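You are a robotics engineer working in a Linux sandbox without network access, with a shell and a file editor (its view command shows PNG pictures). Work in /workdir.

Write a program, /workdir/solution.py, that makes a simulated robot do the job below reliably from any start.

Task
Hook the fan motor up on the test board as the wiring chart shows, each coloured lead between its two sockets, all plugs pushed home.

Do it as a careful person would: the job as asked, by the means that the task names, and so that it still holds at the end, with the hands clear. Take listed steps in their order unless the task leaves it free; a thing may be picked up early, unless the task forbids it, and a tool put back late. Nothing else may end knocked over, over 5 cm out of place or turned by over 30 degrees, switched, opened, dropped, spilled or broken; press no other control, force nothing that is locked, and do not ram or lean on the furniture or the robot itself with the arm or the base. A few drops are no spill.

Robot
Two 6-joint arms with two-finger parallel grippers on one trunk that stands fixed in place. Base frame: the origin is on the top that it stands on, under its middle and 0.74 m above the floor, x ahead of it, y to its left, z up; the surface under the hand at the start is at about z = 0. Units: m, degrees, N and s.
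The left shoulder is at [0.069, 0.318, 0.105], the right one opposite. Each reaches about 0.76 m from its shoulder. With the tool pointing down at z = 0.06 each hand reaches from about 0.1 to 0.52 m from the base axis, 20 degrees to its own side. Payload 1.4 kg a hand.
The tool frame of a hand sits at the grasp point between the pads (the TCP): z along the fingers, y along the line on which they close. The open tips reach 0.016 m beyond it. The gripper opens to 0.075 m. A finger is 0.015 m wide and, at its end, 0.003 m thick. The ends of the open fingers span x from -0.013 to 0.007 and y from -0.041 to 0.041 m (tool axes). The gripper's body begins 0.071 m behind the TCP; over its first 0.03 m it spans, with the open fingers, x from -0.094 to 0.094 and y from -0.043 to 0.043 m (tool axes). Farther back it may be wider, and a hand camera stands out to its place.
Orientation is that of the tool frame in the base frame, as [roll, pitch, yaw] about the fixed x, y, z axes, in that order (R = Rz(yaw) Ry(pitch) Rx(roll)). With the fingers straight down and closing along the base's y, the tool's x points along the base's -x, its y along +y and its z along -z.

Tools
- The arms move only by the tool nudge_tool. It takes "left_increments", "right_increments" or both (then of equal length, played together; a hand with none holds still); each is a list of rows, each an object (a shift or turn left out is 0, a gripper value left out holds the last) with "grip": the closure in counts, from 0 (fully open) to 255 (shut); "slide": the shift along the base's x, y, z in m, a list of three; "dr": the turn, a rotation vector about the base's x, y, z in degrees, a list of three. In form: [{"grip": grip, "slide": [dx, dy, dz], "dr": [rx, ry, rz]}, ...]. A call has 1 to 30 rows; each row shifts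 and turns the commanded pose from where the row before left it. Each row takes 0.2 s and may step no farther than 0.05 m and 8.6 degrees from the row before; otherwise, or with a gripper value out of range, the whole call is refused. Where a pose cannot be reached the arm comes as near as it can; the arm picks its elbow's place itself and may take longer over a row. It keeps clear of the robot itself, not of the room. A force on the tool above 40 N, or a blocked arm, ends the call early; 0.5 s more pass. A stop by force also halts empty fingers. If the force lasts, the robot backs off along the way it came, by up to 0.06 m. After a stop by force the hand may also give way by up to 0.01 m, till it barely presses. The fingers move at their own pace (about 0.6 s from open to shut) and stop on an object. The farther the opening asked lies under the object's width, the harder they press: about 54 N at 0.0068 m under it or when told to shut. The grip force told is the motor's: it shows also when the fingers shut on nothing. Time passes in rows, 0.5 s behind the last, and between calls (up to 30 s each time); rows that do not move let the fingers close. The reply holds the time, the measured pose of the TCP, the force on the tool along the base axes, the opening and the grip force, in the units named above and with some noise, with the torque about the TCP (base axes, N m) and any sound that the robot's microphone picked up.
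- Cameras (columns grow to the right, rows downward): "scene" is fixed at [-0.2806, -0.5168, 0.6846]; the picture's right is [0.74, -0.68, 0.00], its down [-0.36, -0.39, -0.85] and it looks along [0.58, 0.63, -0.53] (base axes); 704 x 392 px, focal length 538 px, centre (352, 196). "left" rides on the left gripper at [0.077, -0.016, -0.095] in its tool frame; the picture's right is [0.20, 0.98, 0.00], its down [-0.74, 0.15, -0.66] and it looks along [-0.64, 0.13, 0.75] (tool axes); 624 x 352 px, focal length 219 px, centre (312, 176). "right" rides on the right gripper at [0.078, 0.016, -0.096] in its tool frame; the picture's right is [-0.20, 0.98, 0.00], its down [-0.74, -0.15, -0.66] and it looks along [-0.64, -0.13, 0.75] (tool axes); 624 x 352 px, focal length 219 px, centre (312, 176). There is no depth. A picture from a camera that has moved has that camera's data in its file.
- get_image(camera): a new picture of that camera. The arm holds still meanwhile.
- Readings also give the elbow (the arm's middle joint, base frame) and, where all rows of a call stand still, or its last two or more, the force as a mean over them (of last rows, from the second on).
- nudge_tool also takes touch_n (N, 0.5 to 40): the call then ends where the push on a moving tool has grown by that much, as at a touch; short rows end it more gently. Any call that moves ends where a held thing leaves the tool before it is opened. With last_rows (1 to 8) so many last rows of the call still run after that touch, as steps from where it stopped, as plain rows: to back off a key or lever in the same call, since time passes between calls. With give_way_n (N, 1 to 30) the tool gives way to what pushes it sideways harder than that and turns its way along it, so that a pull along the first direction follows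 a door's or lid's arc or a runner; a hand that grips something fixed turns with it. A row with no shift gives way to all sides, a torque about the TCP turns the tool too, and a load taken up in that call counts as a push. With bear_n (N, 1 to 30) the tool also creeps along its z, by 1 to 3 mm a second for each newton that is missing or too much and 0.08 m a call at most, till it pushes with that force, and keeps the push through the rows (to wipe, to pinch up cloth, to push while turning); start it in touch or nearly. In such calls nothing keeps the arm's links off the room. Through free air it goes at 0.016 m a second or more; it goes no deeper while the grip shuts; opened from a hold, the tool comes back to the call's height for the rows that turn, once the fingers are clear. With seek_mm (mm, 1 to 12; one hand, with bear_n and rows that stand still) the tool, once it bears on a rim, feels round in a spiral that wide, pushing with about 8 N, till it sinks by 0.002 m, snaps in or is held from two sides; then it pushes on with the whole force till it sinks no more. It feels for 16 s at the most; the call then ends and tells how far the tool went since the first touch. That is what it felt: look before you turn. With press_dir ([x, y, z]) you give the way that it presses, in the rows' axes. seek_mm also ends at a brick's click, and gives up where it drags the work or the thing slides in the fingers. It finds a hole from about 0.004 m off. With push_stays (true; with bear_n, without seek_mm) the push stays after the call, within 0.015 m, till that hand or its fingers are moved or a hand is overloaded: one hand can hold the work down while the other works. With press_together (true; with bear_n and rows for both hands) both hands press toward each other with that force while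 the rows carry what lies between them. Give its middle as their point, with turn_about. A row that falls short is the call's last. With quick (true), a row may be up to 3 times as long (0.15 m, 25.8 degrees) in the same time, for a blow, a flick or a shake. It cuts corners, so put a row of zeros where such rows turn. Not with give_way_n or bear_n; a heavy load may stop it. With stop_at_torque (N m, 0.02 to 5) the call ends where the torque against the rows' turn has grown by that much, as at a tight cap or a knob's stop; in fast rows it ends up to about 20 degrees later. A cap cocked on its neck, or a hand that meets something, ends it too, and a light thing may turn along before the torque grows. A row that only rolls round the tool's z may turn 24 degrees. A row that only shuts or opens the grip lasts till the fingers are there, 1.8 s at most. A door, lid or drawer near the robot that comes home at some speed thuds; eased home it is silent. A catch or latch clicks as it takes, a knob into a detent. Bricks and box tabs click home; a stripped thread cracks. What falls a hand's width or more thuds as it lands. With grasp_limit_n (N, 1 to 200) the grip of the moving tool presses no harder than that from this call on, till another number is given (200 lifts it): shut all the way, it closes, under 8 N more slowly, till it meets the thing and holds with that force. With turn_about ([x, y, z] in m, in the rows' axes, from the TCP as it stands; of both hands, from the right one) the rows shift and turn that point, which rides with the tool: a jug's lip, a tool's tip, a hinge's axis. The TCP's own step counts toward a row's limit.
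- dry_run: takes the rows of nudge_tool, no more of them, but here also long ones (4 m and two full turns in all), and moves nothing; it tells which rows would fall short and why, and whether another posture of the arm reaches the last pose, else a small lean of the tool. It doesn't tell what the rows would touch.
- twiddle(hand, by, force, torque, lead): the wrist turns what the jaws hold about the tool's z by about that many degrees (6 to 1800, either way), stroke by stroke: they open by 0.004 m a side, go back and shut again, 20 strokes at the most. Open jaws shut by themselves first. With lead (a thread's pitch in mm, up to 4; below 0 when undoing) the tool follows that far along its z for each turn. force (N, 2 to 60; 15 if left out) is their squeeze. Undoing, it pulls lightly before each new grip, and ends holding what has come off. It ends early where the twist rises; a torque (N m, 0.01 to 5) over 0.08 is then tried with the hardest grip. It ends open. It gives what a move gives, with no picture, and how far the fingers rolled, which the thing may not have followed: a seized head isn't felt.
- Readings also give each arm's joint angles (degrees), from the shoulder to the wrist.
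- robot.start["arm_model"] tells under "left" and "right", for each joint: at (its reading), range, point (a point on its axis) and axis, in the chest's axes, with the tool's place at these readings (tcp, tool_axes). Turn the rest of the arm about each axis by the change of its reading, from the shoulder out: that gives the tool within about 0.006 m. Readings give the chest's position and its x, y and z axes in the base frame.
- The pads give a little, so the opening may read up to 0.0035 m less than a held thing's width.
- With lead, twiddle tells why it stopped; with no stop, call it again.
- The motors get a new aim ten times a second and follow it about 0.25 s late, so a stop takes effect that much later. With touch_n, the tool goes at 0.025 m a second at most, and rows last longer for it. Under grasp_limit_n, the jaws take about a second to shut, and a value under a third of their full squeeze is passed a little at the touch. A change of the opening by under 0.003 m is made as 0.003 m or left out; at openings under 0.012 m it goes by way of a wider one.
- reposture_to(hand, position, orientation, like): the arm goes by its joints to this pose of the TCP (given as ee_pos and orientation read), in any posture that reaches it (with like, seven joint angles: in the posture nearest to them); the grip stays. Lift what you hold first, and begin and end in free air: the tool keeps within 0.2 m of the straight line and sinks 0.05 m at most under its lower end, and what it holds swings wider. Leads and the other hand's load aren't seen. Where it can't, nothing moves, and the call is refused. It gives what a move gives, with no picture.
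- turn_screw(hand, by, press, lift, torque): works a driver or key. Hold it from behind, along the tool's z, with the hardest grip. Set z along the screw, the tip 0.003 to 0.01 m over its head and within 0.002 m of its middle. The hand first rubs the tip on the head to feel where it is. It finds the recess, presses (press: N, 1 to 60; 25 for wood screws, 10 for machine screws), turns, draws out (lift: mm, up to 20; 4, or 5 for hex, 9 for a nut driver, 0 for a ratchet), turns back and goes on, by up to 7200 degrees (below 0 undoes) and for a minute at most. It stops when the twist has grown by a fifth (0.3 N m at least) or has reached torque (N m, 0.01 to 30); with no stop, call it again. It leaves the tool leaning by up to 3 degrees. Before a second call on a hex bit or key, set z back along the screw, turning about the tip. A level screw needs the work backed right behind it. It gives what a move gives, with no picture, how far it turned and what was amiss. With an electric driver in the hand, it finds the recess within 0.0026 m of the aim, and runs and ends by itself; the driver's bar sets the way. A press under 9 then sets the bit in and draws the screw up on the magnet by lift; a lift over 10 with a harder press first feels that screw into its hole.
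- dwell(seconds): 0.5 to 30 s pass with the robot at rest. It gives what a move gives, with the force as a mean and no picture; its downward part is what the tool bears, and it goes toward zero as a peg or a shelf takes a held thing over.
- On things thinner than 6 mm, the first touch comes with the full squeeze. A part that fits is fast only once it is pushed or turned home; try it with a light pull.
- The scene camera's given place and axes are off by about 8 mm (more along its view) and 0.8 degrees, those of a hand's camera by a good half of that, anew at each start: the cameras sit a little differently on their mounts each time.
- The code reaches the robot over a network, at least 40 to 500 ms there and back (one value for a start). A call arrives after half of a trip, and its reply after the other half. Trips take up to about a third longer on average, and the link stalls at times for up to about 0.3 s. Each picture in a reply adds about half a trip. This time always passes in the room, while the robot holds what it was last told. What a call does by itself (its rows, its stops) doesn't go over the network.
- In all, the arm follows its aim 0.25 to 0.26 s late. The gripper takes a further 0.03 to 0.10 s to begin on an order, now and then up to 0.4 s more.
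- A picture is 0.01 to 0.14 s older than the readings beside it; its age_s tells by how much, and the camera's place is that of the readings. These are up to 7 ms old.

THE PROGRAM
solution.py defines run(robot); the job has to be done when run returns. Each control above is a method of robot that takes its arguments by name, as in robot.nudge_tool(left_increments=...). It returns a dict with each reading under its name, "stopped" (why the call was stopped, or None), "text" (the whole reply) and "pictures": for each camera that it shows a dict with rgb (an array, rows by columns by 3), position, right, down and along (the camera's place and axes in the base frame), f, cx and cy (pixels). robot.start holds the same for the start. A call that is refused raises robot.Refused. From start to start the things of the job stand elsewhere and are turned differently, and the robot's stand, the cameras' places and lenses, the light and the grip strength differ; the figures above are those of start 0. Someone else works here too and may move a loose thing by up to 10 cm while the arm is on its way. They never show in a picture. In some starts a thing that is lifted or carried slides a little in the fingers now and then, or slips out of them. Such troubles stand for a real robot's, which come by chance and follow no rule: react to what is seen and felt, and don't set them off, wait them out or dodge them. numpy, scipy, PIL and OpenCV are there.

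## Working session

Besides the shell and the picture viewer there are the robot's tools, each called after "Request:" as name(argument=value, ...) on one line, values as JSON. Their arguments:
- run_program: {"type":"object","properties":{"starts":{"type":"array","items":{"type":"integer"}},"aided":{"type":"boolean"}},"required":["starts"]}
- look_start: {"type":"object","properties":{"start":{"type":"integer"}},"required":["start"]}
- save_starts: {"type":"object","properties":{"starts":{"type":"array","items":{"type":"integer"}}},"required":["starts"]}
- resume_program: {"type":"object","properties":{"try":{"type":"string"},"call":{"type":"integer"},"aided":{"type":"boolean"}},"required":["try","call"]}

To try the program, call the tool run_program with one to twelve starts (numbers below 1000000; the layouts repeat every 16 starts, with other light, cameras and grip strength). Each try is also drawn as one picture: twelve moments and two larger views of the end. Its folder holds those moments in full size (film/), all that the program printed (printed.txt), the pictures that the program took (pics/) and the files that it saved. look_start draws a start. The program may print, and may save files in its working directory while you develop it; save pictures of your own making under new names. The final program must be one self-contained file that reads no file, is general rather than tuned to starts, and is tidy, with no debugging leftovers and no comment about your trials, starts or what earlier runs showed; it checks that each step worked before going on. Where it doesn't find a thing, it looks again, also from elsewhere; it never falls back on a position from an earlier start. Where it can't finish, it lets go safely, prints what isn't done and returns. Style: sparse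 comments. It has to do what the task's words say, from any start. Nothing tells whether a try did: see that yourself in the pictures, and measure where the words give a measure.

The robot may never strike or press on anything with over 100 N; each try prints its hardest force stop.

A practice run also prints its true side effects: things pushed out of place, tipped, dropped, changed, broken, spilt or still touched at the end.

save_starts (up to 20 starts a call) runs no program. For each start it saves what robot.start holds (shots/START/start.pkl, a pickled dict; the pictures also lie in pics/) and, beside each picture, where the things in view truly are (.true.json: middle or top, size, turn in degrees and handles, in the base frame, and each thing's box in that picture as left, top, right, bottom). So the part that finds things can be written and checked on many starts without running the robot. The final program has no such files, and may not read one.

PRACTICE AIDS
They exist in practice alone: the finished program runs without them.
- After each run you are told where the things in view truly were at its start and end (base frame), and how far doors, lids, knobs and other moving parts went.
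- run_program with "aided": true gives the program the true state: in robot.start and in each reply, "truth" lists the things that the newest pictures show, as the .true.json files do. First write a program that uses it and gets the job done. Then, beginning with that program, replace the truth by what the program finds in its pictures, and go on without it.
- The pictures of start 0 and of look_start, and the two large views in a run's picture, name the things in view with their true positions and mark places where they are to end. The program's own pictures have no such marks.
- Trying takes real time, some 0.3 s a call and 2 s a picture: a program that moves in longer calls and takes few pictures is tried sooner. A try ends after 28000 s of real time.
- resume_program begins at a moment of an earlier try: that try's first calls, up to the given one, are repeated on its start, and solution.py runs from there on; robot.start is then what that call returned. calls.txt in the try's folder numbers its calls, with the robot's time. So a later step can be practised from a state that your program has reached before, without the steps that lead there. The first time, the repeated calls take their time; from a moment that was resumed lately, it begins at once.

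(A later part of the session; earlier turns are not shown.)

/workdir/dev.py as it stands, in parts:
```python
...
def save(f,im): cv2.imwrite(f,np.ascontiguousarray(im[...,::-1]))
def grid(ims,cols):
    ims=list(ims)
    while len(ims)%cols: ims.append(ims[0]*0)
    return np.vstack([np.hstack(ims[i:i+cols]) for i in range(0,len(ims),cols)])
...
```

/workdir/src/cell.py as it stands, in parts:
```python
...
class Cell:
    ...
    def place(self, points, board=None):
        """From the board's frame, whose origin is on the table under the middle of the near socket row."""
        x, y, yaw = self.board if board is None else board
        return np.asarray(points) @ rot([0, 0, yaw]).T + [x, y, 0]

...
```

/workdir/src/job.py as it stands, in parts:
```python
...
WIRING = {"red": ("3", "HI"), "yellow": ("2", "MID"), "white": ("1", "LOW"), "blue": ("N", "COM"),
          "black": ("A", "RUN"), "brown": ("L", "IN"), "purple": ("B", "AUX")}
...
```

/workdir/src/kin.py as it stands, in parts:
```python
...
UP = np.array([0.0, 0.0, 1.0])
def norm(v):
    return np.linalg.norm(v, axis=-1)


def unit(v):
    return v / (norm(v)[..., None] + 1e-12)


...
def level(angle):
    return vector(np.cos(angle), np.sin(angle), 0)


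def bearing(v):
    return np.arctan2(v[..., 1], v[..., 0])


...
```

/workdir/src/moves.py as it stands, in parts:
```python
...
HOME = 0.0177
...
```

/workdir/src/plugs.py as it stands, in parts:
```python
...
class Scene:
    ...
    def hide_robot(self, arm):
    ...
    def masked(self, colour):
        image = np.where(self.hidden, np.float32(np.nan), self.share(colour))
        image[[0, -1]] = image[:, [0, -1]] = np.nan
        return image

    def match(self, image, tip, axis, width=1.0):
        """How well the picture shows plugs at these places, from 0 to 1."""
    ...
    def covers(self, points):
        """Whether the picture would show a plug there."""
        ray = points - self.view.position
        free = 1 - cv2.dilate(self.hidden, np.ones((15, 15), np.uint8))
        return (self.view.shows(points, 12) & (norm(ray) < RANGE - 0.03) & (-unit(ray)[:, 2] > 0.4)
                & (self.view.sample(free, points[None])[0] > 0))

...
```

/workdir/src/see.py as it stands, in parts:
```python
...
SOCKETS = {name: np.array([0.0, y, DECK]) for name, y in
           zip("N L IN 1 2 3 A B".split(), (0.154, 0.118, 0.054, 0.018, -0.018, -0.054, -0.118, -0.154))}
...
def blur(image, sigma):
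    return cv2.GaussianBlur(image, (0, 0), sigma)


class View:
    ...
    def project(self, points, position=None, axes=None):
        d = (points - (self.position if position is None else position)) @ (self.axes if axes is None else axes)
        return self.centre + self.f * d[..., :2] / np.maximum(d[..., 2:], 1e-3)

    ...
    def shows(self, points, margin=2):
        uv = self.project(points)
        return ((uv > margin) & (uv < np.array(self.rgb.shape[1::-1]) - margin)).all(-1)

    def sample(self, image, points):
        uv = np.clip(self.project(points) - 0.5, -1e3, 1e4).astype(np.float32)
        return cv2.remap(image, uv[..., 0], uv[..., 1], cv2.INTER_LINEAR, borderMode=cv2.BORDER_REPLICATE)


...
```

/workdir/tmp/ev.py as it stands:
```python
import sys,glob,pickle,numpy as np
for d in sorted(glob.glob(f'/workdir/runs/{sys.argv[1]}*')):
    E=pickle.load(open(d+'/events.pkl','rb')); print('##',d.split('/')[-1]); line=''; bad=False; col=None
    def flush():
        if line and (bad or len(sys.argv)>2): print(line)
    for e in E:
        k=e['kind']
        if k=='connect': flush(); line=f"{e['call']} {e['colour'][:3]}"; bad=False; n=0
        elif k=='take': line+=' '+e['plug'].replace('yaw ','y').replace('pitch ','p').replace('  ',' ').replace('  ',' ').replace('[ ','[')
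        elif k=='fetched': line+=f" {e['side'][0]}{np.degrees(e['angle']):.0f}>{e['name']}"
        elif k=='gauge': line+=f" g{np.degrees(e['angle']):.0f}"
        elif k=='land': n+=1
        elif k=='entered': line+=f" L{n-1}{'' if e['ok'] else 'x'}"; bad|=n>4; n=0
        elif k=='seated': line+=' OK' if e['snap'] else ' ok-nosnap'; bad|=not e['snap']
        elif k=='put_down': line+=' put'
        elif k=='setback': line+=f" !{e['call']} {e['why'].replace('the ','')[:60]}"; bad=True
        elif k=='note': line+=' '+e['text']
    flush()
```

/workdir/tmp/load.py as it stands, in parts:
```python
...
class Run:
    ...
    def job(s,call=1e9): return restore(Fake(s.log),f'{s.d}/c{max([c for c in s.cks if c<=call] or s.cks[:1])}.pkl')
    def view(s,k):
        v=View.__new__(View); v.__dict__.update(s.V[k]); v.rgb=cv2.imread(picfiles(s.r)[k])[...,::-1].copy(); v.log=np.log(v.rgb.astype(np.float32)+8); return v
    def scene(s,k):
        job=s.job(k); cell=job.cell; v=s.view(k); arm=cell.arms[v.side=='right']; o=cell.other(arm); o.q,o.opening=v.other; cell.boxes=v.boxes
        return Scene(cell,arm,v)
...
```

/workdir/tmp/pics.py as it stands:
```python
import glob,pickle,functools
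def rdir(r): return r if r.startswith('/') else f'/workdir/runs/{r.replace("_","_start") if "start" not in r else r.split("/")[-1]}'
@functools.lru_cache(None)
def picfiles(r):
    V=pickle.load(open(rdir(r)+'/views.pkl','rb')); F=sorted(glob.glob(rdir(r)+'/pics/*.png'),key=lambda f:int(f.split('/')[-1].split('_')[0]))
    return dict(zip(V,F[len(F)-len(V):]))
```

```bash
cd /workdir && grep -n -A0 "^#5\(4[6-9]\|5[0-3]\) " runs/025_start105/say.txt | cut -c1-260; python3 - <<'EOF'
import pickle
log=pickle.load(open('/workdir/runs/025_start105/log.pkl','rb'))
for k in (550,551): print(log[k][2]['left_joint angles'],log[k][2]['left_ee_pos'],log[k][2]['right_joint angles'])
EOF
python3 tmp/ev.py 025_start105 | cut -c1-250; ls runs/025_start105/film
```

```text
686:#546 1139.7 l fetch/search/travel n1 p[  33 -307  136] e[ 1.5 -1.7  8.1] r[-0.9 -0.4  0.3] F[-5.3  9.2 -5.5] op 0.075 
687:#547 1141.7 l fetch/search/travel n7 p[  14 -334   76] e[ 0.6 -0.  -2. ] r[0.8 0.2 0.4] F[ 2.7 -4.8  1. ] op 0.075 
688:#548 look l search/look
--
691:#549 1143.5 l fetch/travel n4 p[  13 -332  173] e[0.1 2.1 2.9] r[-0.8 -0.5  0.4] F[-3.7  8.  -3.7] op 0.075 
692:#550 1144.5 l fetch/travel n4 p[   2 -338  125] e[0. 0. 0.] r[0. 0. 0.] F[ 0.5 -1.2  1.8] op 0.075 ['left hand out of reach, approached as far as the arm can: row 2 (row 2: the arm would meet the other arm; short by 0.038 m and 7.0 degrees)']
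--
696:#552 1152.6 l fetch/search/park n33 p[-225  313  202] e[4.1 0.1 2. ] r[ 0.  -1.2 -0.5] F[1.4 1.7 3.2] op 0.075 
697:#553 1156.2 r fetch/search/travel n15 p[ -26 -359   77] e[ 1.1 -0.8 -3. ] r[-0.7  0.8 -0.7] F[ 0.7 -0.1  2.2] op 0.075 
[65.9, 44.3, 0.0, 41.1, 84.1, 83.4, -41.8] [0.2555, -0.1121, 0.1285] [10.8, -21.3, 0.0, 106.9, 65.7, 89.7, 0.7]
[-82.8, -15.8, 0.0, 98.7, 70.0, 91.4, -5.0] [0.0837, 0.5532, 0.2154] [10.8, -21.2, 0.0, 106.9, 65.6, 89.8, 0.8]
## 025_start105
107 yel [172 -295 7] y93 p1 s0.86 l93>2 !117 left arm stopped: stopped in row 11 (left hand): held thing 
149 yel !158 no way to take yellow plug FREE pull lay[-155  -88] L1 OK
181 yel [-79 -155 7] y-102 p-1 s0.91 l-63>MID g1 L2 ok-nosnap pull SWEEP L1 OK
219 whi [183 276 6] y-80 p1 s0.90 l81>1 g14 lay[-91 293] L2 !242 left arm stopped: out of reach
245 whi [-13 273 6] y102 p0 s0.91 l75>LOW g25 L1 ok-nosnap pull SWEEP L11 ok-nosnap pull SWEEP L1 ok-nosnap pull SWEEP L1 ok-nosnap pull g10 !335 plug did not come upright in fingers put
340 whi [-105 172 6] y-116 p0 s0.89 l51>LOW g20 L5 ok-nosnap pull SWEEP L1 ok-nosnap pull SWEEP L1 ok-nosnap pull SWEEP L1 ok-nosnap pull g9 !417 plug did not come upright in fingers put
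447 blu [-115 -238 7] y58 p2 s0.81 l93>N g17 lay[-66 353] L2 !476 left arm stopped: out of reach
539 bla !545 left arm stopped: out of reach
545 bla !550 left arm stopped: out of reach
550 bla !561 left arm stopped: out of reach FREE pull lay[ -21 -327] L1 OK
634 bro [-14 367 6] y112 p0 s0.85 l57>IN g17 L2 ok-nosnap pull SWEEP L5 OK
708 pur [-68 -380 7] y-120 p-1 s0.94 !715 left arm stopped: out of reach
715 pur [-67 -380 7] y-120 p-1 s0.94 !722 left arm stopped: out of reach
722 pur [-67 -379 7] y-120 p-1 s0.95 !729 left arm stopped: out of reach FREE pull lay[ -58 -335] L1 OK
751 pur !757 left arm stopped: out of reach
757 pur !760 left arm stopped: out of reach
760 pur !767 left arm stopped: out of reach FREE pull lay[  96 -318] L1 OK
00_0s.png
01_59s.png
02_97s.png
03_168s.png
04_273s.png
05_427s.png
06_586s.png
07_808s.png
08_1004s.png
09_1243s.png
10_1459s.png
11_1737s.png
```

```bash
cd /workdir && cat > tmp/d6.py <<'EOF'
import sys,glob,pickle,numpy as np,collections
np.set_printoptions(precision=1,suppress=True,linewidth=200)
T=collections.defaultdict(list)
for pat in sys.argv[1:]:
  for d in sorted(glob.glob(f'/workdir/runs/{pat}*')):
    E=pickle.load(open(d+'/events.pkl','rb'))
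    for i,e in enumerate(E):
        if e['kind']!='pivot': continue
        nx=E[i+1:i+12]; g=nx[0] if nx and nx[0]['kind']=='gauge' else None
        f=next((x for x in nx[:2] if x['kind']=='setback' and x['where'] in('pivot',)),None)
        en=next((x for x in E[i+1:] if x['kind'] in('entered','pivot')),None)
        Tt=en['T']*1000 if en and en['kind']=='entered' and en['ok'] and not f else None
        T[int(round(np.degrees(e['angle'])))].append((d[-3:],e['call'],f and f['why'][-50:-30],g and np.degrees(g['angle']),Tt,e['wall']))
for a in sorted(T):
    L=T[a]; ok=[x for x in L if x[4] is not None]
    print(a,'n',len(L),'fail',[(x[0],x[1],x[3] and round(x[3])) for x in L if x[2] is not None])
    if ok: print('     phi',np.percentile([x[3] for x in ok],[0,50,100]),'Tx',np.percentile([x[4][0] for x in ok],[0,50,100]),'Tz',np.percentile([x[4][2] for x in ok],[0,50,100]))
EOF
python3 tmp/d6.py 025 024
```

```text
-63 n 5 fail [('108', 592, 50)]
     phi [-0.6  3.7 11.5] Tx [-3.4  5.3 10.7] Tz [35.  41.4 46.1]
-57 n 3 fail [('100', 87, 42)]
     phi [ 3.7 10.6 17.5] Tx [ 5.8  9.5 13.1] Tz [43.  45.3 47.7]
-51 n 14 fail [('t99', 672, None)]
     phi [ 1.1  6.3 17.5] Tx [ 3.5  7.4 17.3] Tz [41.9 43.5 48.2]
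-45 n 2 fail []
-39 n 1 fail []
     phi [6.3 6.3 6.3] Tx [5.2 5.2 5.2] Tz [40.3 40.3 40.3]
20 n 1 fail [('105', 411, 9)]
21 n 1 fail []
     phi [22.6 22.6 22.6] Tx [2.3 2.3 2.3] Tz [41.2 41.2 41.2]
25 n 1 fail [('105', 329, 10)]
28 n 1 fail []
     phi [29.5 29.5 29.5] Tx [8.9 8.9 8.9] Tz [35. 35. 35.]
29 n 1 fail []
     phi [25.2 25.2 25.2] Tx [7.7 7.7 7.7] Tz [36.3 36.3 36.3]
30 n 1 fail []
     phi [10.6 10.6 10.6] Tx [4.5 4.5 4.5] Tz [34.7 34.7 34.7]
51 n 5 fail []
     phi [17.5 20.1 24.4] Tx [3.6 6.9 9.7] Tz [41.3 43.6 47.9]
57 n 64 fail [('t99', 153, 36)]
     phi [11.5 25.2 30.4] Tx [-1.4  8.6 16.1] Tz [36.7 41.4 47.4]
63 n 6 fail [('106', 335, -25)]
     phi [14.  22.6 31.2] Tx [-0.   7.3 14.5] Tz [30.2 42.  46.9]
69 n 12 fail []
     phi [14.  23.5 28.6] Tx [-0.4  6.2 10.6] Tz [41.1 44.6 46.8]
75 n 23 fail [('113', 377, 55)]
     phi [13.2 26.1 31.2] Tx [ 0.1  7.3 14.9] Tz [35.2 42.9 50.9]
81 n 34 fail [('100', 65, 55), ('100', 268, 39), ('101', 248, None), ('103', 605, -10), ('111', 341, 54)]
     phi [10.6 26.9 32.9] Tx [ 0.1  8.1 15.7] Tz [34.9 42.3 50. ]
87 n 11 fail [('103', 289, None), ('106', 242, None), ('t99', 136, -13)]
     phi [ 9.7 20.9 30.4] Tx [-3.3  4.3 10.7] Tz [35.8 45.5 49.9]
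93 n 32 fail [('100', 250, -25), ('100', 285, None), ('101', 138, None), ('103', 314, -8), ('105', 114, None), ('110', 147, -25), ('113', 297, -25)]
     phi [ 9.7 27.8 32.1] Tx [-0.7  6.5 14. ] Tz [35.5 42.5 50.1]
```

```bash
cd /workdir && cat tmp/q5.py | head -40; cat tmp/q11.py; python3 - <<'EOF'
import pickle
log=pickle.load(open('/workdir/runs/025_start101/log.pkl','rb'))
print([ (k,n,'truth' in o, len(o.get('truth',[]))) for k,(n,kw,o) in enumerate(log)][300:312])
print(log[305][2]['truth'][:3])
EOF
```

```text
exec(open('/workdir/tmp/load.py').read())
for d in sorted(glob.glob(f'/workdir/runs/{sys.argv[1]}*')):
    r=Run(d); cell=r.job().cell; base=r.cks[0] if len(r.log)<r.cks[-1] else 0
    for e in r.E:
        if e['kind']!='seated': continue
        s=cell.place(SOCKETS[e['name']]); tr=[]
        for k,(n,kw,o) in enumerate(r.log):
            if k+base<e['call']: continue
            for t in o.get('truth',[]):
                if t['name']==e['colour']+' banana plug' and norm(np.array(t['centre'][:2])-s[:2])<0.022:
                    z=(round(t['centre'][2]*1000),t['tilt'])
                    if not tr or tr[-1][1]!=z: tr.append((k+base,z))
        if any(z[0]!=57 for k,z in tr) or not e['snap']: print(d[-2:],e['call'],e['name'],e['snap'],tr)
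# z of plug (truth) in each call from entering to release
exec(open('/workdir/tmp/load.py').read())
import re
for d in sorted(glob.glob(f'/workdir/runs/{sys.argv[1]}*')):
    r=Run(d); cell=r.job().cell
    say={int(l.split()[0][1:]):l for l in open(r.d+'/say.txt') if l.startswith('#')}
    a=None
    for e in r.E:
        if e['kind']=='entered': a=e['call']
        if e['kind']!='seated': continue
        s=cell.place(SOCKETS[e['name']]); out=[]
        for k in range(a,min(e['call']+4,len(r.log))):
            o=r.log[k][2]
            z=[f"{t['centre'][2]*1000:.0f}" for t in o.get('truth',[]) if t['name']==e['colour']+' banana plug' and norm(np.array(t['centre'][:2])-s[:2])<0.012]
            f=o.get(e['side']+'_ft_force',[0,0,0])[2]
            out.append(f"{z[0] if z else '?'}({f:.0f}){'*' if 'snap' in o['text'] else ''}")
        print(d[-2:],e['call'],e['name'],e['side'][0],' '.join(out))
[(300, 'nudge_tool', True, 16), (301, 'nudge_tool', True, 16), (302, 'nudge_tool', True, 16), (303, 'nudge_tool', True, 16), (304, 'nudge_tool', True, 16), (305, 'nudge_tool', True, 16), (306, 'nudge_tool', True, 16), (307, 'nudge_tool', True, 16), (308, 'get_image', True, 16), (309, 'nudge_tool', True, 16), (310, 'nudge_tool', True, 16), (311, 'nudge_tool', True, 16)]
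[{'name': 'brown patch lead', 'centre': [0.279, 0.615, 0.003], 'corners': [[0.257, 0.683, 0.002], [0.27, 0.526, 0.007], [0.308, 0.531, 0.007], [0.287, 0.689, 0.002]], 'top_z': 0.007}, {'name': 'brown banana plug', 'centre': [0.273, 0.499, 0.007], 'size': [0.013, 0.013, 0.055], 'yaw': 2.0, 'tilt': 90, 'foot_top_z': [0.0, 0.013]}, {'name': 'brown banana plug', 'centre': [0.311, 0.503, 0.007], 'size': [0.013, 0.013, 0.055], 'yaw': 6.0, 'tilt': 90, 'foot_top_z': [0.0, 0.013]}]
```

```bash
cd /workdir && cat > tmp/lift.py <<'EOF'
# moments at which a released, seated plug changed height
exec(open('/workdir/tmp/load.py').read())
for d in sorted(glob.glob(f'/workdir/runs/{sys.argv[1]}*')):
    r=Run(d); cell=r.job().cell
    say={int(l.split()[0][1:]):l for l in open(r.d+'/say.txt') if l.startswith('#')}
    col={n:c for c in WIRING for n in WIRING[c]}; last={}
    for k,(n,kw,o) in enumerate(r.log):
        ev=[e for e in r.E if e['call']<=k][-1:] 
        for name,c in col.items():
            s=cell.place(SOCKETS[name])
            z=[round(t['centre'][2]*1000) for t in o.get('truth',[]) if t['name']==c+' banana plug' and norm(np.array(t['centre'][:2])-s[:2])<0.022 and (t['tilt']<8 or t['tilt']>172)]
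            if not z: continue
            mine=ev and ev[0]['name']==name and 'let_go' not in say.get(k,'') and any(w in say.get(k,'') for w in('shove','land','wiggle','pull','clear','travel','sight','grasp','shut'))
            if name in last and not mine and z[0]>=59 and z[0]!=last[name][1] and last[name][1]<66: print(d[-3:],name,c[:3],last[name],'->',(k,z[0]),ev[0]['colour'][:3],ev[0]['name'],' '.join(say.get(k,'').split()[2:12])[:90])
            last[name]=(k,z[0])
    print(d[-3:],'end',{n:z for n,(k,z) in last.items() if z!=57},'seen late',sum(k>len(r.log)-25 for k,z in last.values()))
EOF
OMP_NUM_THREADS=1 python3 tmp/lift.py 025 | head -60
```

```text
100 2 yel (220, 57) -> (221, 60) yel None r pull/shove n11 p[ -2 -21 77] e[-12.2 -14. -24.6]
100 2 yel (221, 60) -> (223, 100) yel None r free_mate/pull n1 p[ -4 -21 115] e[-0.4 1. 1.2]
100 2 yel (299, 57) -> (300, 76) yel MID r pull/shove n11 p[ 7 -13 91] e[ -8.7 -12.8
100 2 yel (334, 58) -> (336, 98) yel None r free_mate/pull n1 p[ -5 -22 110] e[-1.3 1.1 -1.6]
100 1 whi (421, 57) -> (422, 69) whi None r pull/shove n11 p[-2 15 88] e[-11.9 -14.8 -18.4] r[-4.2
100 end {} seen late 10
101 2 yel (163, 57) -> (164, 59) yel None l pull/shove n11 p[ -3 -21 75] e[ -7.5 3.2
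101 2 yel (164, 59) -> (165, 78) yel None l pull/shove n11 p[ 5 -27 93] e[-1.9 0.7 -6.
101 2 yel (224, 57) -> (225, 59) yel MID l pivot/travel n16 p[ 61 -141 60] e[-1.1 -2.7 0.6]
101 2 yel (230, 59) -> (231, 64) yel MID l approach/travel n18 p[117 29 98] e[ 1.5 1.5 -2.
101 2 yel (355, 64) -> (356, 63) blu COM l connect/pivot n11 p[-51 -40 61] e[-12.6 0.7 -6.8] r[-0.
101 end {'2': 63, 'AUX': 86} seen late 13
102 N blu (389, 57) -> (391, 100) blu None r free_mate/pull n1 p[ -5 150 117] e[0.3 0.1 0.9]
102 end {} seen late 10
103 1 whi (221, 57) -> (223, 100) whi None r free_mate/pull n1 p[ -3 12 116] e[ 1.9 -1.1
103 end {'1': 101} seen late 9
104 1 whi (240, 57) -> (241, 60) whi None r pull/shove n11 p[-1 15 84] e[ -8.1 -15.2 -33.7]
104 1 whi (241, 60) -> (243, 103) whi None r free_mate/pull n1 p[ 0 15 124] e[ 2.4 -1.
104 1 whi (277, 57) -> (278, 59) whi None r pull/shove n11 p[-2 14 81] e[ -8.6 -15.4 -34.9]
104 1 whi (278, 59) -> (280, 102) whi None r free_mate/pull n1 p[ -1 13 123] e[ 2.5 -1.8
104 N blu (389, 57) -> (390, 60) blu None l pull/shove n11 p[ -4 157 78] e[-15.5 8.5 -20.6]
104 N blu (390, 60) -> (392, 100) blu None l free_mate/pull n1 p[ -6 159 116] e[-0.6 1.6 0.5]
104 end {} seen late 10
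105 2 yel (166, 58) -> (167, 80) yel None l pull/shove n11 p[ 14 -22 97] e[ 0.2 0.7
105 LOW whi (444, 58) -> (445, 59) whi LOW l connect/plug_in/let_go n1 p[109 53 76] e[0.4 0.8 2.2] r[
105 A bla (569, 57) -> (570, 82) bla None l pull/shove n11 p[ 13 -127 96] e[ 2. 1.4
105 end {'1': 58, 'LOW': 59} seen late 12
106 2 yel (267, 58) -> (268, 60) yel None r pull/shove n2 p[ -5 -26 80] e[ -5.4 -7.8
106 2 yel (268, 60) -> (269, 97) yel None r pull/shove n11 p[ 3 -16 114] e[-0.6 -2.5 0.3]
106 1 whi (424, 58) -> (425, 89) whi None l pull/shove n11 p[ 9 8 109] e[-0.9 -2.6 -8.
106 2 yel (442, 59) -> (443, 60) whi 1 l insert/clear n13 p[ 1 9 93] e[8.3 3.7 3.9]
106 1 whi (476, 60) -> (477, 59) whi 1 l free_mate/plug_in/let_go n1 p[ 0 17 64] e[ 0.6 -0.
106 1 whi (477, 59) -> (478, 60) whi 1 l free_mate/plug_in/let_go n0 p[-1 20 62] e[-0.8 3.3 -1.7] r[
106 1 whi (505, 60) -> (506, 61) whi LOW l approach/travel n17 p[116 60 101] e[ 0. -2.6 -2.4]
106 end {'HI': 58, '2': 60, '1': 61} seen late 11
108 3 red (86, 58) -> (87, 81) red None l pull/shove n11 p[ 6 -59 96] e[ 2.2 -1.7
108 MID yel (286, 58) -> (287, 59) whi 1 l connect/plug_in/let_go n0 p[-6 25 74] e[ 1.7 0.1 -2.6]
108 N blu (358, 58) -> (359, 79) blu None l pull/shove n11 p[ 2 158 93] e[-2.4 1.1 -6.8]
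108 N blu (392, 58) -> (393, 80) blu None l pull/shove n11 p[ 2 155 93] e[-2.4 -1.2 -6.4]
108 end {'MID': 59} seen late 10
110 end {} seen late 11
111 end {'2': 61} seen late 10
113 2 yel (207, 57) -> (208, 59) yel None l pull/shove n11 p[ -2 -12 74] e[-11.4 10.8 -19.3]
113 2 yel (208, 59) -> (210, 100) yel None l free_mate/pull n1 p[ -2 -11 114] e[1.2 1.2 0.9]
113 1 whi (324, 57) -> (325, 64) whi None l pull/shove n11 p[ 0 17 84] e[-11.6 7.9 -13.9]
113 1 whi (325, 64) -> (327, 99) whi None l free_mate/pull n1 p[ 0 18 118] e[0.1 0. 0.1]
113 end {} seen late 8
t99 2 yel (175, 58) -> (177, 99) yel None r free_mate/pull n1 p[ -4 -23 115] e[ 1.5 0.1
t99 N blu (444, 58) -> (446, 98) blu None r free_mate/pull n1 p[ -1 152 114] e[ 3.2 -0.8
t99 end {'LOW': 58} seen late 9
```

```bash
cd /workdir && cat > tmp/snap.py <<'EOF'
exec(open('/workdir/tmp/load.py').read())
for d in sorted(glob.glob(f'/workdir/runs/{sys.argv[1]}*')):
    r=Run(d); cell=r.job().cell; out=[]; a=None
    for e in r.E:
        if e['kind']=='entered': a=e['call']
        if e['kind']!='seated': continue
        s=cell.place(SOCKETS[e['name']]); ks=range(a+1,e['call']+1); sn=[i for i,k in enumerate(ks) if 'snap' in r.log[k][2]['text']]
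        zz=lambda k:([f"{t['centre'][2]*1000:.0f}" for t in r.log[k][2].get('truth',[]) if t['name']==e['colour']+' banana plug' and norm(np.array(t['centre'][:2])-s[:2])<0.015]+['?'])[0]
        out.append(f"{sn[0] if sn else '-'}:{zz(e['call'])}")
    print(d[-3:],' '.join(o.replace(':57','') for o in out))
EOF
OMP_NUM_THREADS=1 python3 tmp/snap.py 025
```

```text
100 2 2 1 1 1 0 2 1 1 2 2 2 1:? 2:? 2 1 2:?
101 2 1 1 1 1 2 1 1 1 2 1 2 2 2:? 1:?
102 1 -:65 2 1 2 -:59 -:59 -:58 -:59 -:59 1 2 2 2 2 1:? 2:? 2 2 2:? 1:?
103 2 2 1 1 -:60 2 -:59 -:59 -:59 -:58 -:59 3:59 -:59 -:59 -:58 -:74 1 1 2 1:? 1 1 2:? 1:?
104 1 2 -:59 -:59 -:58 1 2 1 1 1 0 2 1 1 1:? -:? -:? -:? 2:? 1 1 2:? 1:?
105 1 1 1 1 -:59 1 -:58 -:70 - -:? -:56 -:? -:? -:? 2:58 2 1 1:? 1:? 1 -:59 2 1:? 1:? 1:? 1:?
106 1 -:59 -:59 -:58 -:74 -:59 -:59 -:59 5 -:59 -:59 -:58 4:59 2 2 -:59 -:59 -:58 4:60 2 1 1 1:? -:? -:? -:? -:? -:? -:? -:? 4:? 2 1 1:? 2:?
108 2 0 2 2 -:59 -:59 -:58 4:58 2 1 1 1 1 2 1:? -:? 2:? 2 0 2:? -:? 2:?
110 2 2 1 1 1 1 1 2 2:? 2 2 2 1:? 1:?
111 1 2 2 2 2 2 2 2:? 2 2
113 1 2 1 1 -:58 2 1 1 2:? 2:? 1 1 2:? 1:?
t99 1 2 1 1 2 0 -:59 -:60 -:59 -:74 -:59 -:59 -:58 5:58 1 1 -:59 2 2:? 1:? 1:? 1
```

```bash
cd /workdir
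cat > tmp/r1.py <<'EOF'
exec(open('/workdir/tmp/load.py').read())
r=Run(sys.argv[1]); ks=[k for k,v in r.V.items() if 'review' in v['who']]
ims=[]
for k in ks:
    sc=r.scene(k); im=cv2.resize(sc.view.rgb,None,fx=2,fy=2,interpolation=cv2.INTER_CUBIC)
    for n,s in SOCKETS.items():
        s=sc.cell.place(s)
        for h in (0,.028,.038): cv2.circle(im,tuple((2*sc.view.project(s+h*UP)-.5).round().astype(int).tolist()),1,(0,255,0),-1)
    ims.append(im[:480,150:1100])
save('/workdir/tmp/a.png',grid(ims,2))
EOF
OMP_NUM_THREADS=1 python3 tmp/r1.py 025_106
```

```text
(no output)
```

View /workdir/tmp/a.png

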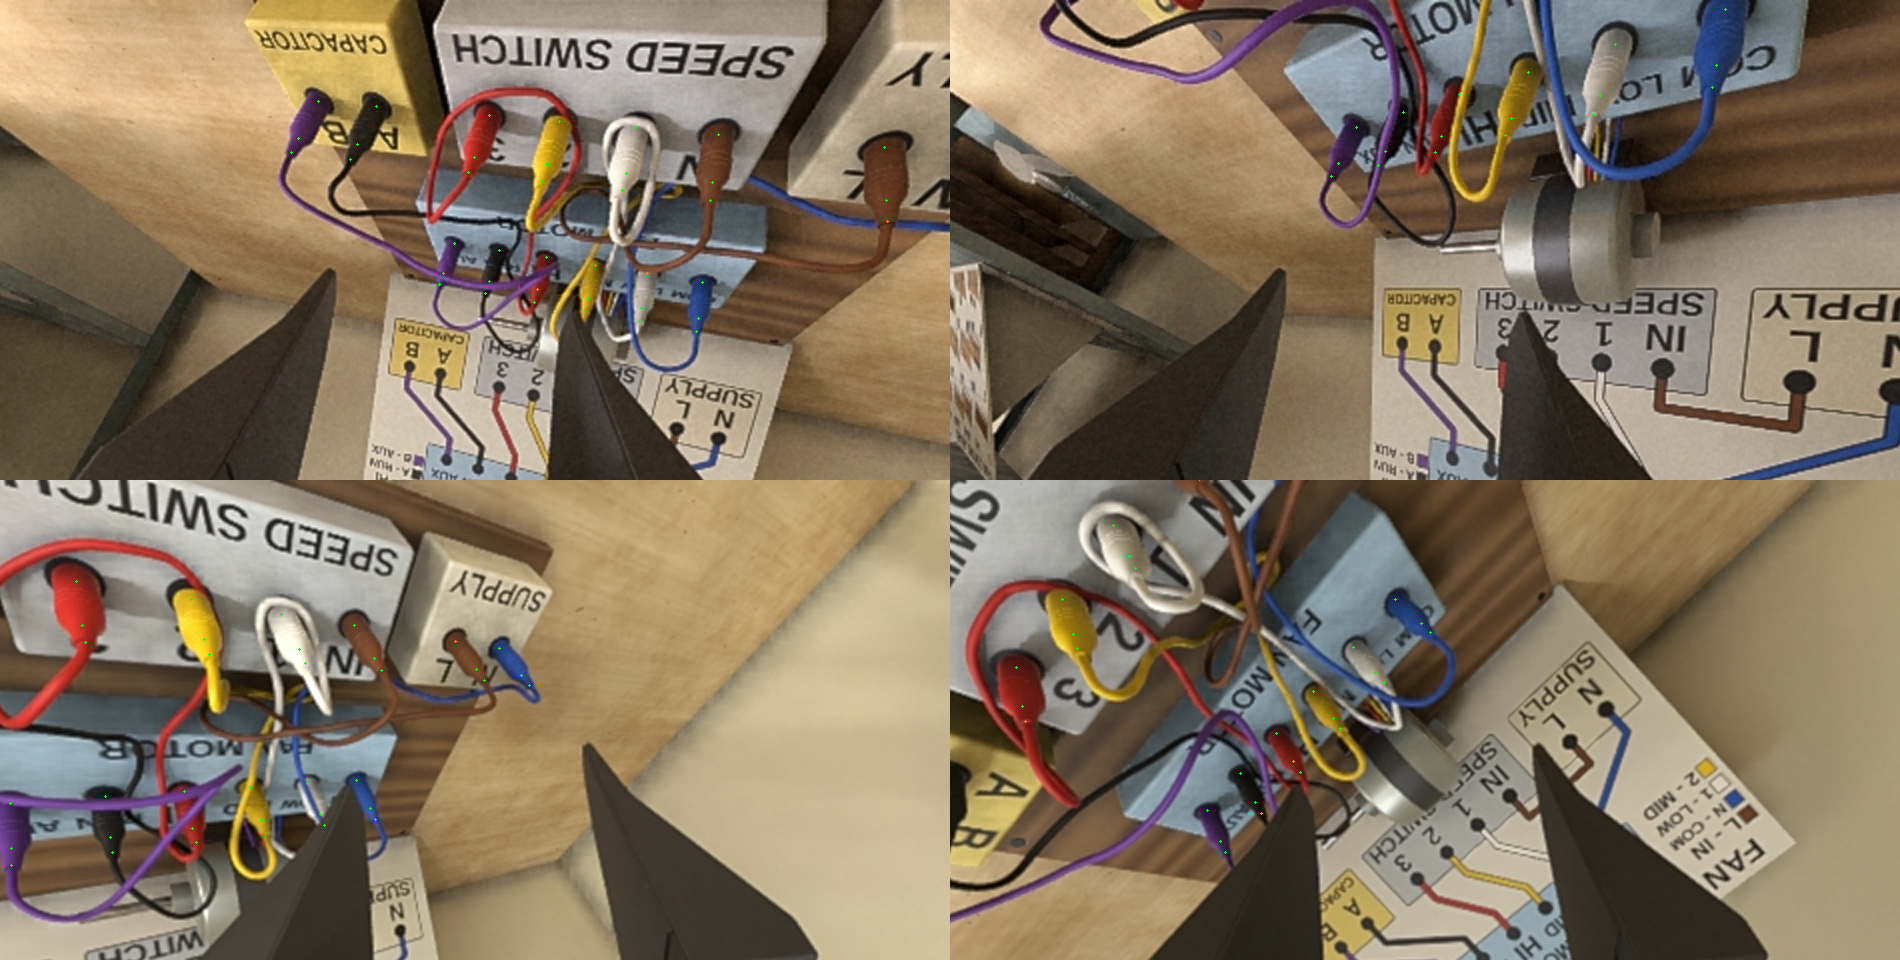

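```bash
cd /workdir && cat > tmp/r2.py <<'EOF'
exec(open('/workdir/tmp/load.py').read())
import collections
def rise(scene,colour,socket):
    view=scene.view; ray=socket-view.position; toward=bearing(-ray)
    shifts=np.stack(np.meshgrid(np.arange(-.003,.0031,.0004),np.arange(-.002,.0021,.0005)),-1).reshape(-1,2)
    centres=socket+shifts[:,:1]*level(toward)+shifts[:,1:]*level(toward+math.pi/2)
    spokes=level(toward+np.linspace(-1.2,1.2,9)); w=max(norm(ray)/view.f,.0008)
    grey=blur(view.log.mean(2),.5)
    edge=np.clip(view.sample(grey,centres[:,None]+(.0084+w)*spokes)-view.sample(grey,centres[:,None]+(.0084-w)*spokes),-.2,1.5).mean(1)
    c=centres[edge.argmax()]; lifts=np.arange(-.005,.018,.0004)
    sc=scene.match(scene.masked(colour),c+(lifts[:,None]-HOME)*UP,np.tile(-UP,(len(lifts),1)))
    sc0=scene.match(scene.masked(colour),socket+(lifts[:,None]-HOME)*UP,np.tile(-UP,(len(lifts),1)))
    return lifts[sc.argmax()],sc.max(),edge.max(),lifts[sc0.argmax()],shifts[edge.argmax()]
col={n:c for c in WIRING for n in WIRING[c]}; D=[]
for d in sorted(glob.glob('/workdir/runs/025*')):
    r=Run(d)
    for k in [k for k,v in r.V.items() if 'review' in v['who']]:
        sc=r.scene(k)
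        for n,s in SOCKETS.items():
            s=sc.cell.place(s)
            if not sc.covers(s+np.c_[[0,.04]]*UP).all(): continue
            z=[t['centre'][2]*1000-57 for t in r.log[k][2].get('truth',[]) if t['name']==col[n]+' banana plug' and norm(np.array(t['centre'][:2])-s[:2])<0.022]
            ray=s-sc.view.position; l,q,e,l0,sh=rise(sc,col[n],s)
            D.append((d[-3:],k,n,col[n],z[0] if z else np.nan,l*1000,q,e,l0*1000,norm(ray),np.degrees(np.arcsin(-unit(ray)[2])),sh*1000))
pickle.dump(D,open('/workdir/tmp/r2.pkl','wb'))
for c in WIRING:
    G=[x for x in D if x[3]==c and abs(x[4])<.5]; H=[x for x in G if x[6]>.4 and x[7]>.5]
    print(c,len(G),len(H),'q',np.percentile([x[6] for x in G],[10,50]).round(2),'e',np.percentile([x[7] for x in G],[10,50]).round(2),'ring',np.percentile([x[5] for x in H],[0,10,50,90,100]).round(1),'raw',np.percentile([x[8] for x in H],[0,10,50,90,100]).round(1))
print('shift',np.percentile([x[11] for x in D if x[7]>.5],[10,50,90],axis=0).T)
for x in D:
    if not abs(x[4])<1.5: print(*x[:3],*np.round(x[4:11],2))
EOF
OMP_NUM_THREADS=1 python3 tmp/r2.py | head -60
```

```text
Traceback (most recent call last):
  File "/workdir/tmp/r2.py", line 28, in <module>
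    print(c,len(G),len(H),'q',np.percentile([x[6] for x in G],[10,50]).round(2),'e',np.percentile([x[7] for x in G],[10,50]).round(2),'ring',np.percentile([x[5] for x in H],[0,10,50,90,100]).round(1),'raw',np.percentile([x[8] for x in H],[0,10,50,90,100]).round(1))
                              ~~~~~~~~~~~~~^^^^^^^^^^^^^^^^^^^^^^^^^^^
IndexError: index -1 is out of bounds for axis 0 with size 0
```

```bash
cd /workdir && python3 - <<'EOF'
s=open('tmp/r2.py').read()
s=s.replace("sc=r.scene(k)\n","sc=r.scene(k); sc.hidden[:]=0; sc.hide_robot(sc.cell.arms[sc.view.side=='right'])\n")
open('tmp/r2.py','w').write(s)
EOF
OMP_NUM_THREADS=1 python3 tmp/r2.py 2>&1| head -60
```

```text
red 59 48 q [0.42 0.72] e [0.48 0.9 ] ring [-1.8 -1.   0.2  1.9  7. ] raw [-2.2 -1.1  0.2  1.9  5.8]
yellow 44 32 q [0.46 0.63] e [0.34 0.92] ring [-5.  -1.   1.   2.2  7. ] raw [-5.  -1.   0.6  2.2  5.8]
white 37 14 q [0.1  0.38] e [0.41 1.01] ring [1.4 1.8 2.2 3.3 4.6] raw [1.  1.4 2.  3.3 4.6]
blue 33 30 q [0.61 0.8 ] e [0.56 0.9 ] ring [-2.2 -1.4 -0.6  0.6  1. ] raw [-1.8 -1.4 -0.4  1.   1.8]
black 4 2 q [0.06 0.31] e [0.47 0.77] ring [-4.6 -4.3 -3.  -1.7 -1.4] raw [-5.  -4.8 -3.8 -2.8 -2.6]
brown 48 45 q [0.56 0.69] e [0.71 1.15] ring [-4.6 -0.4  1.4  2.6  3.8] raw [-3.8 -0.8  1.4  2.6  4.2]
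Traceback (most recent call last):
  File "/workdir/tmp/r2.py", line 28, in <module>
    print(c,len(G),len(H),'q',np.percentile([x[6] for x in G],[10,50]).round(2),'e',np.percentile([x[7] for x in G],[10,50]).round(2),'ring',np.percentile([x[5] for x in H],[0,10,50,90,100]).round(1),'raw',np.percentile([x[8] for x in H],[0,10,50,90,100]).round(1))
                              ~~~~~~~~~~~~~^^^^^^^^^^^^^^^^^^^^^^^^^^^
IndexError: index -1 is out of bounds for axis 0 with size 0
```

```bash
cd /workdir && cat > tmp/r3.py <<'EOF'
exec(open('/workdir/tmp/load.py').read())
col={n:c for c in WIRING for n in WIRING[c]}; ims=[]
for d in sys.argv[1:]:
    r=Run(d)
    for k in [k for k,v in r.V.items() if 'review' in v['who']]:
        v=r.view(k); cell=r.job().cell
        for n,s in SOCKETS.items():
            s=cell.place(s); ray=s-v.position
            if not v.shows(s+np.c_[[0,.04]]*UP,10).all() or norm(ray)>.2: continue
            z=[t['centre'][2]*1000-57 for t in r.log[k][2].get('truth',[]) if t['name']==col[n]+' banana plug' and norm(np.array(t['centre'][:2])-s[:2])<0.022]
            side=unit(np.cross(ray,UP)); g=s+np.arange(.05,-.022,-.0003)[:,None,None]*UP+np.arange(-.015,.015,.0003)[:,None]*side
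            im=cv2.remap(v.rgb,*np.moveaxis((v.project(g)-.5).astype(np.float32),-1,0).copy(),cv2.INTER_CUBIC)
            cv2.putText(im,f"{z[0] if z else -9:.0f} {norm(ray)*100:.0f} {np.degrees(np.arcsin(-unit(ray)[2])):.0f}",(2,12),0,.45,(0,255,0),1); ims.append(im)
save('/workdir/tmp/a.png',grid(ims[:54],18))
EOF
OMP_NUM_THREADS=1 python3 tmp/r3.py 025_101 025_111 025_110
```

```text
Traceback (most recent call last):
  File "/workdir/tmp/r3.py", line 14, in <module>
    save('/workdir/tmp/a.png',grid(ims[:54],18))
                              ~~~~^^^^^^^^^^^^^
  File "<string>", line 21, in grid
ValueError: need at least one array to concatenate
```

View /workdir/tmp/a.png

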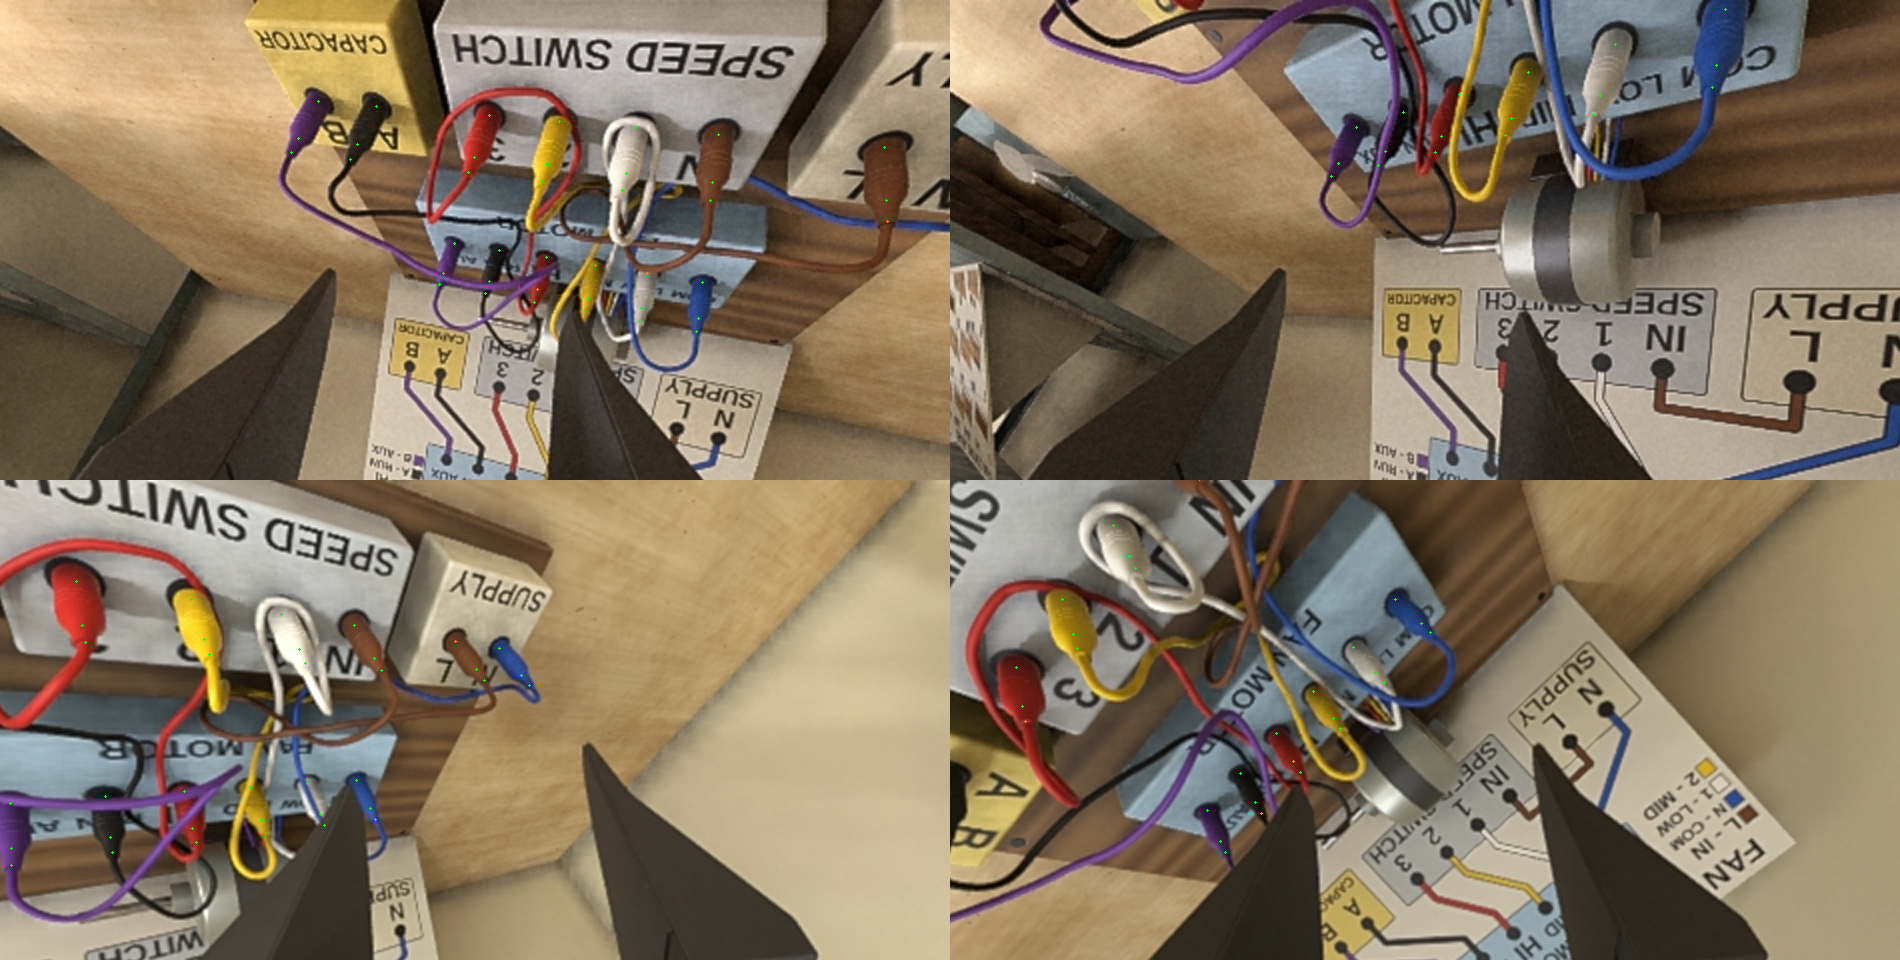

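```bash
cd /workdir && python3 - <<'EOF'
import pickle,glob
for d in sorted(glob.glob('runs/025*')):
    V=pickle.load(open(d+'/views.pkl','rb')); print(d[-3:],[k for k,v in V.items() if 'review' in v['who']], open(d+'/say.txt').read()[-200:].split('\n')[-2][:150])
EOF
```

```text
100 [709, 711, 715, 717] #718 1756.0 r session/body/park n27 p[-269 -465  199] e[-7.  -3.4 -0.7] r[ 0.2 -0.9  0.6] F[ 2.  -1.4 -0.7] op 0.0751 ['stops so far: 1, the hardest a
101 [538, 540, 543, 545] #546 1167.7 r session/body/park n14 p[  49 -485  196] e[-3.2 -3.7 -4.4] r[-1.   0.4 -0.2] F[2.8 1.4 4.2] op 0.075 
102 [625, 627, 630, 632] #633 1510.5 r session/body/park n22 p[-268 -362  200] e[-0.   1.1 -0.5] r[0.9 0.  0.8] F[ 0.9 -3.2  3.8] op 0.0747 ['stops so far: 2, the hardest at 4
103 [694, 696, 699, 701] #702 1461.8 r session/body/park n30 p[-266 -466  202] e[ 1.3 -3.3  2.1] r[-0.3  0.5  0.1] F[ 1.5  0.1 -0.6] op 0.0745 ['stops so far: 1, the hardest a
104 [626, 628, 631, 633] #635 1363.6 r session/body/park n18 p[ -38 -484  200] e[ 1.6 -2.6  0.1] r[0.3 0.4 0.1] F[ 4.6 -2.2  4.7] op 0.0746 
105 [821, 823, 826, 828] #829 1736.6 r session/body/park n12 p[  51 -476  200] e[ 0.6  3.1 -0.4] r[ 0.1 -0.4  0.3] F[3.7 1.9 3.9] op 0.075 
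106 [850, 852, 855, 857] #858 1830.3 r session/body/park n20 p[ -80 -511  201] e[ 2.  -3.7  1.5] r[ 0.2 -0.6 -0.1] F[ 2.8 -1.7  2.1] op 0.0747 ['stops so far: 1, the hardest a
108 [734, 736, 739, 741] #742 1610.0 r session/body/park n11 p[  -1 -478  202] e[-3.4 -0.5  1.9] r[-0.   0.4 -0.7] F[2.3 2.2 4.3] op 0.075 
110 [478, 480, 484, 486] #487 1084.8 r session/body/park n25 p[-269 -461  199] e[ 1.8  0.9 -1.5] r[ 0.3 -0.1  0.2] F[-1.2 -4.7  4.6] op 0.0746 
111 [535, 537, 540, 543] #544 1379.1 r session/body/park n12 p[  -6 -477  200] e[0.6 3.4 0.4] r[ 0.3 -0.5 -0.1] F[3.7 3.3 4.1] op 0.075 
113 [649, 651, 654, 656] #657 1467.3 r session/body/park n12 p[  60 -478  200] e[-2.2 -1.7  0.5] r[ 0.4 -0.1  0.8] F[2.3 0.7 4.6] op 0.0749 
t99 [694, 696, 699, 701] #702 1468.1 r session/body/park n10 p[  -3 -199  199] e[ 1.4  6.2 -0.6] r[-0.1 -0.8 -0.2] F[2.6 2.3 0.3] op 0.075 
```

```bash
cd /workdir && sed -i 's/norm(ray)>.2:/norm(ray)>.27:/' tmp/r3.py && OMP_NUM_THREADS=1 python3 tmp/r3.py 025_101 025_111 025_110
```

```text
(no output)
```

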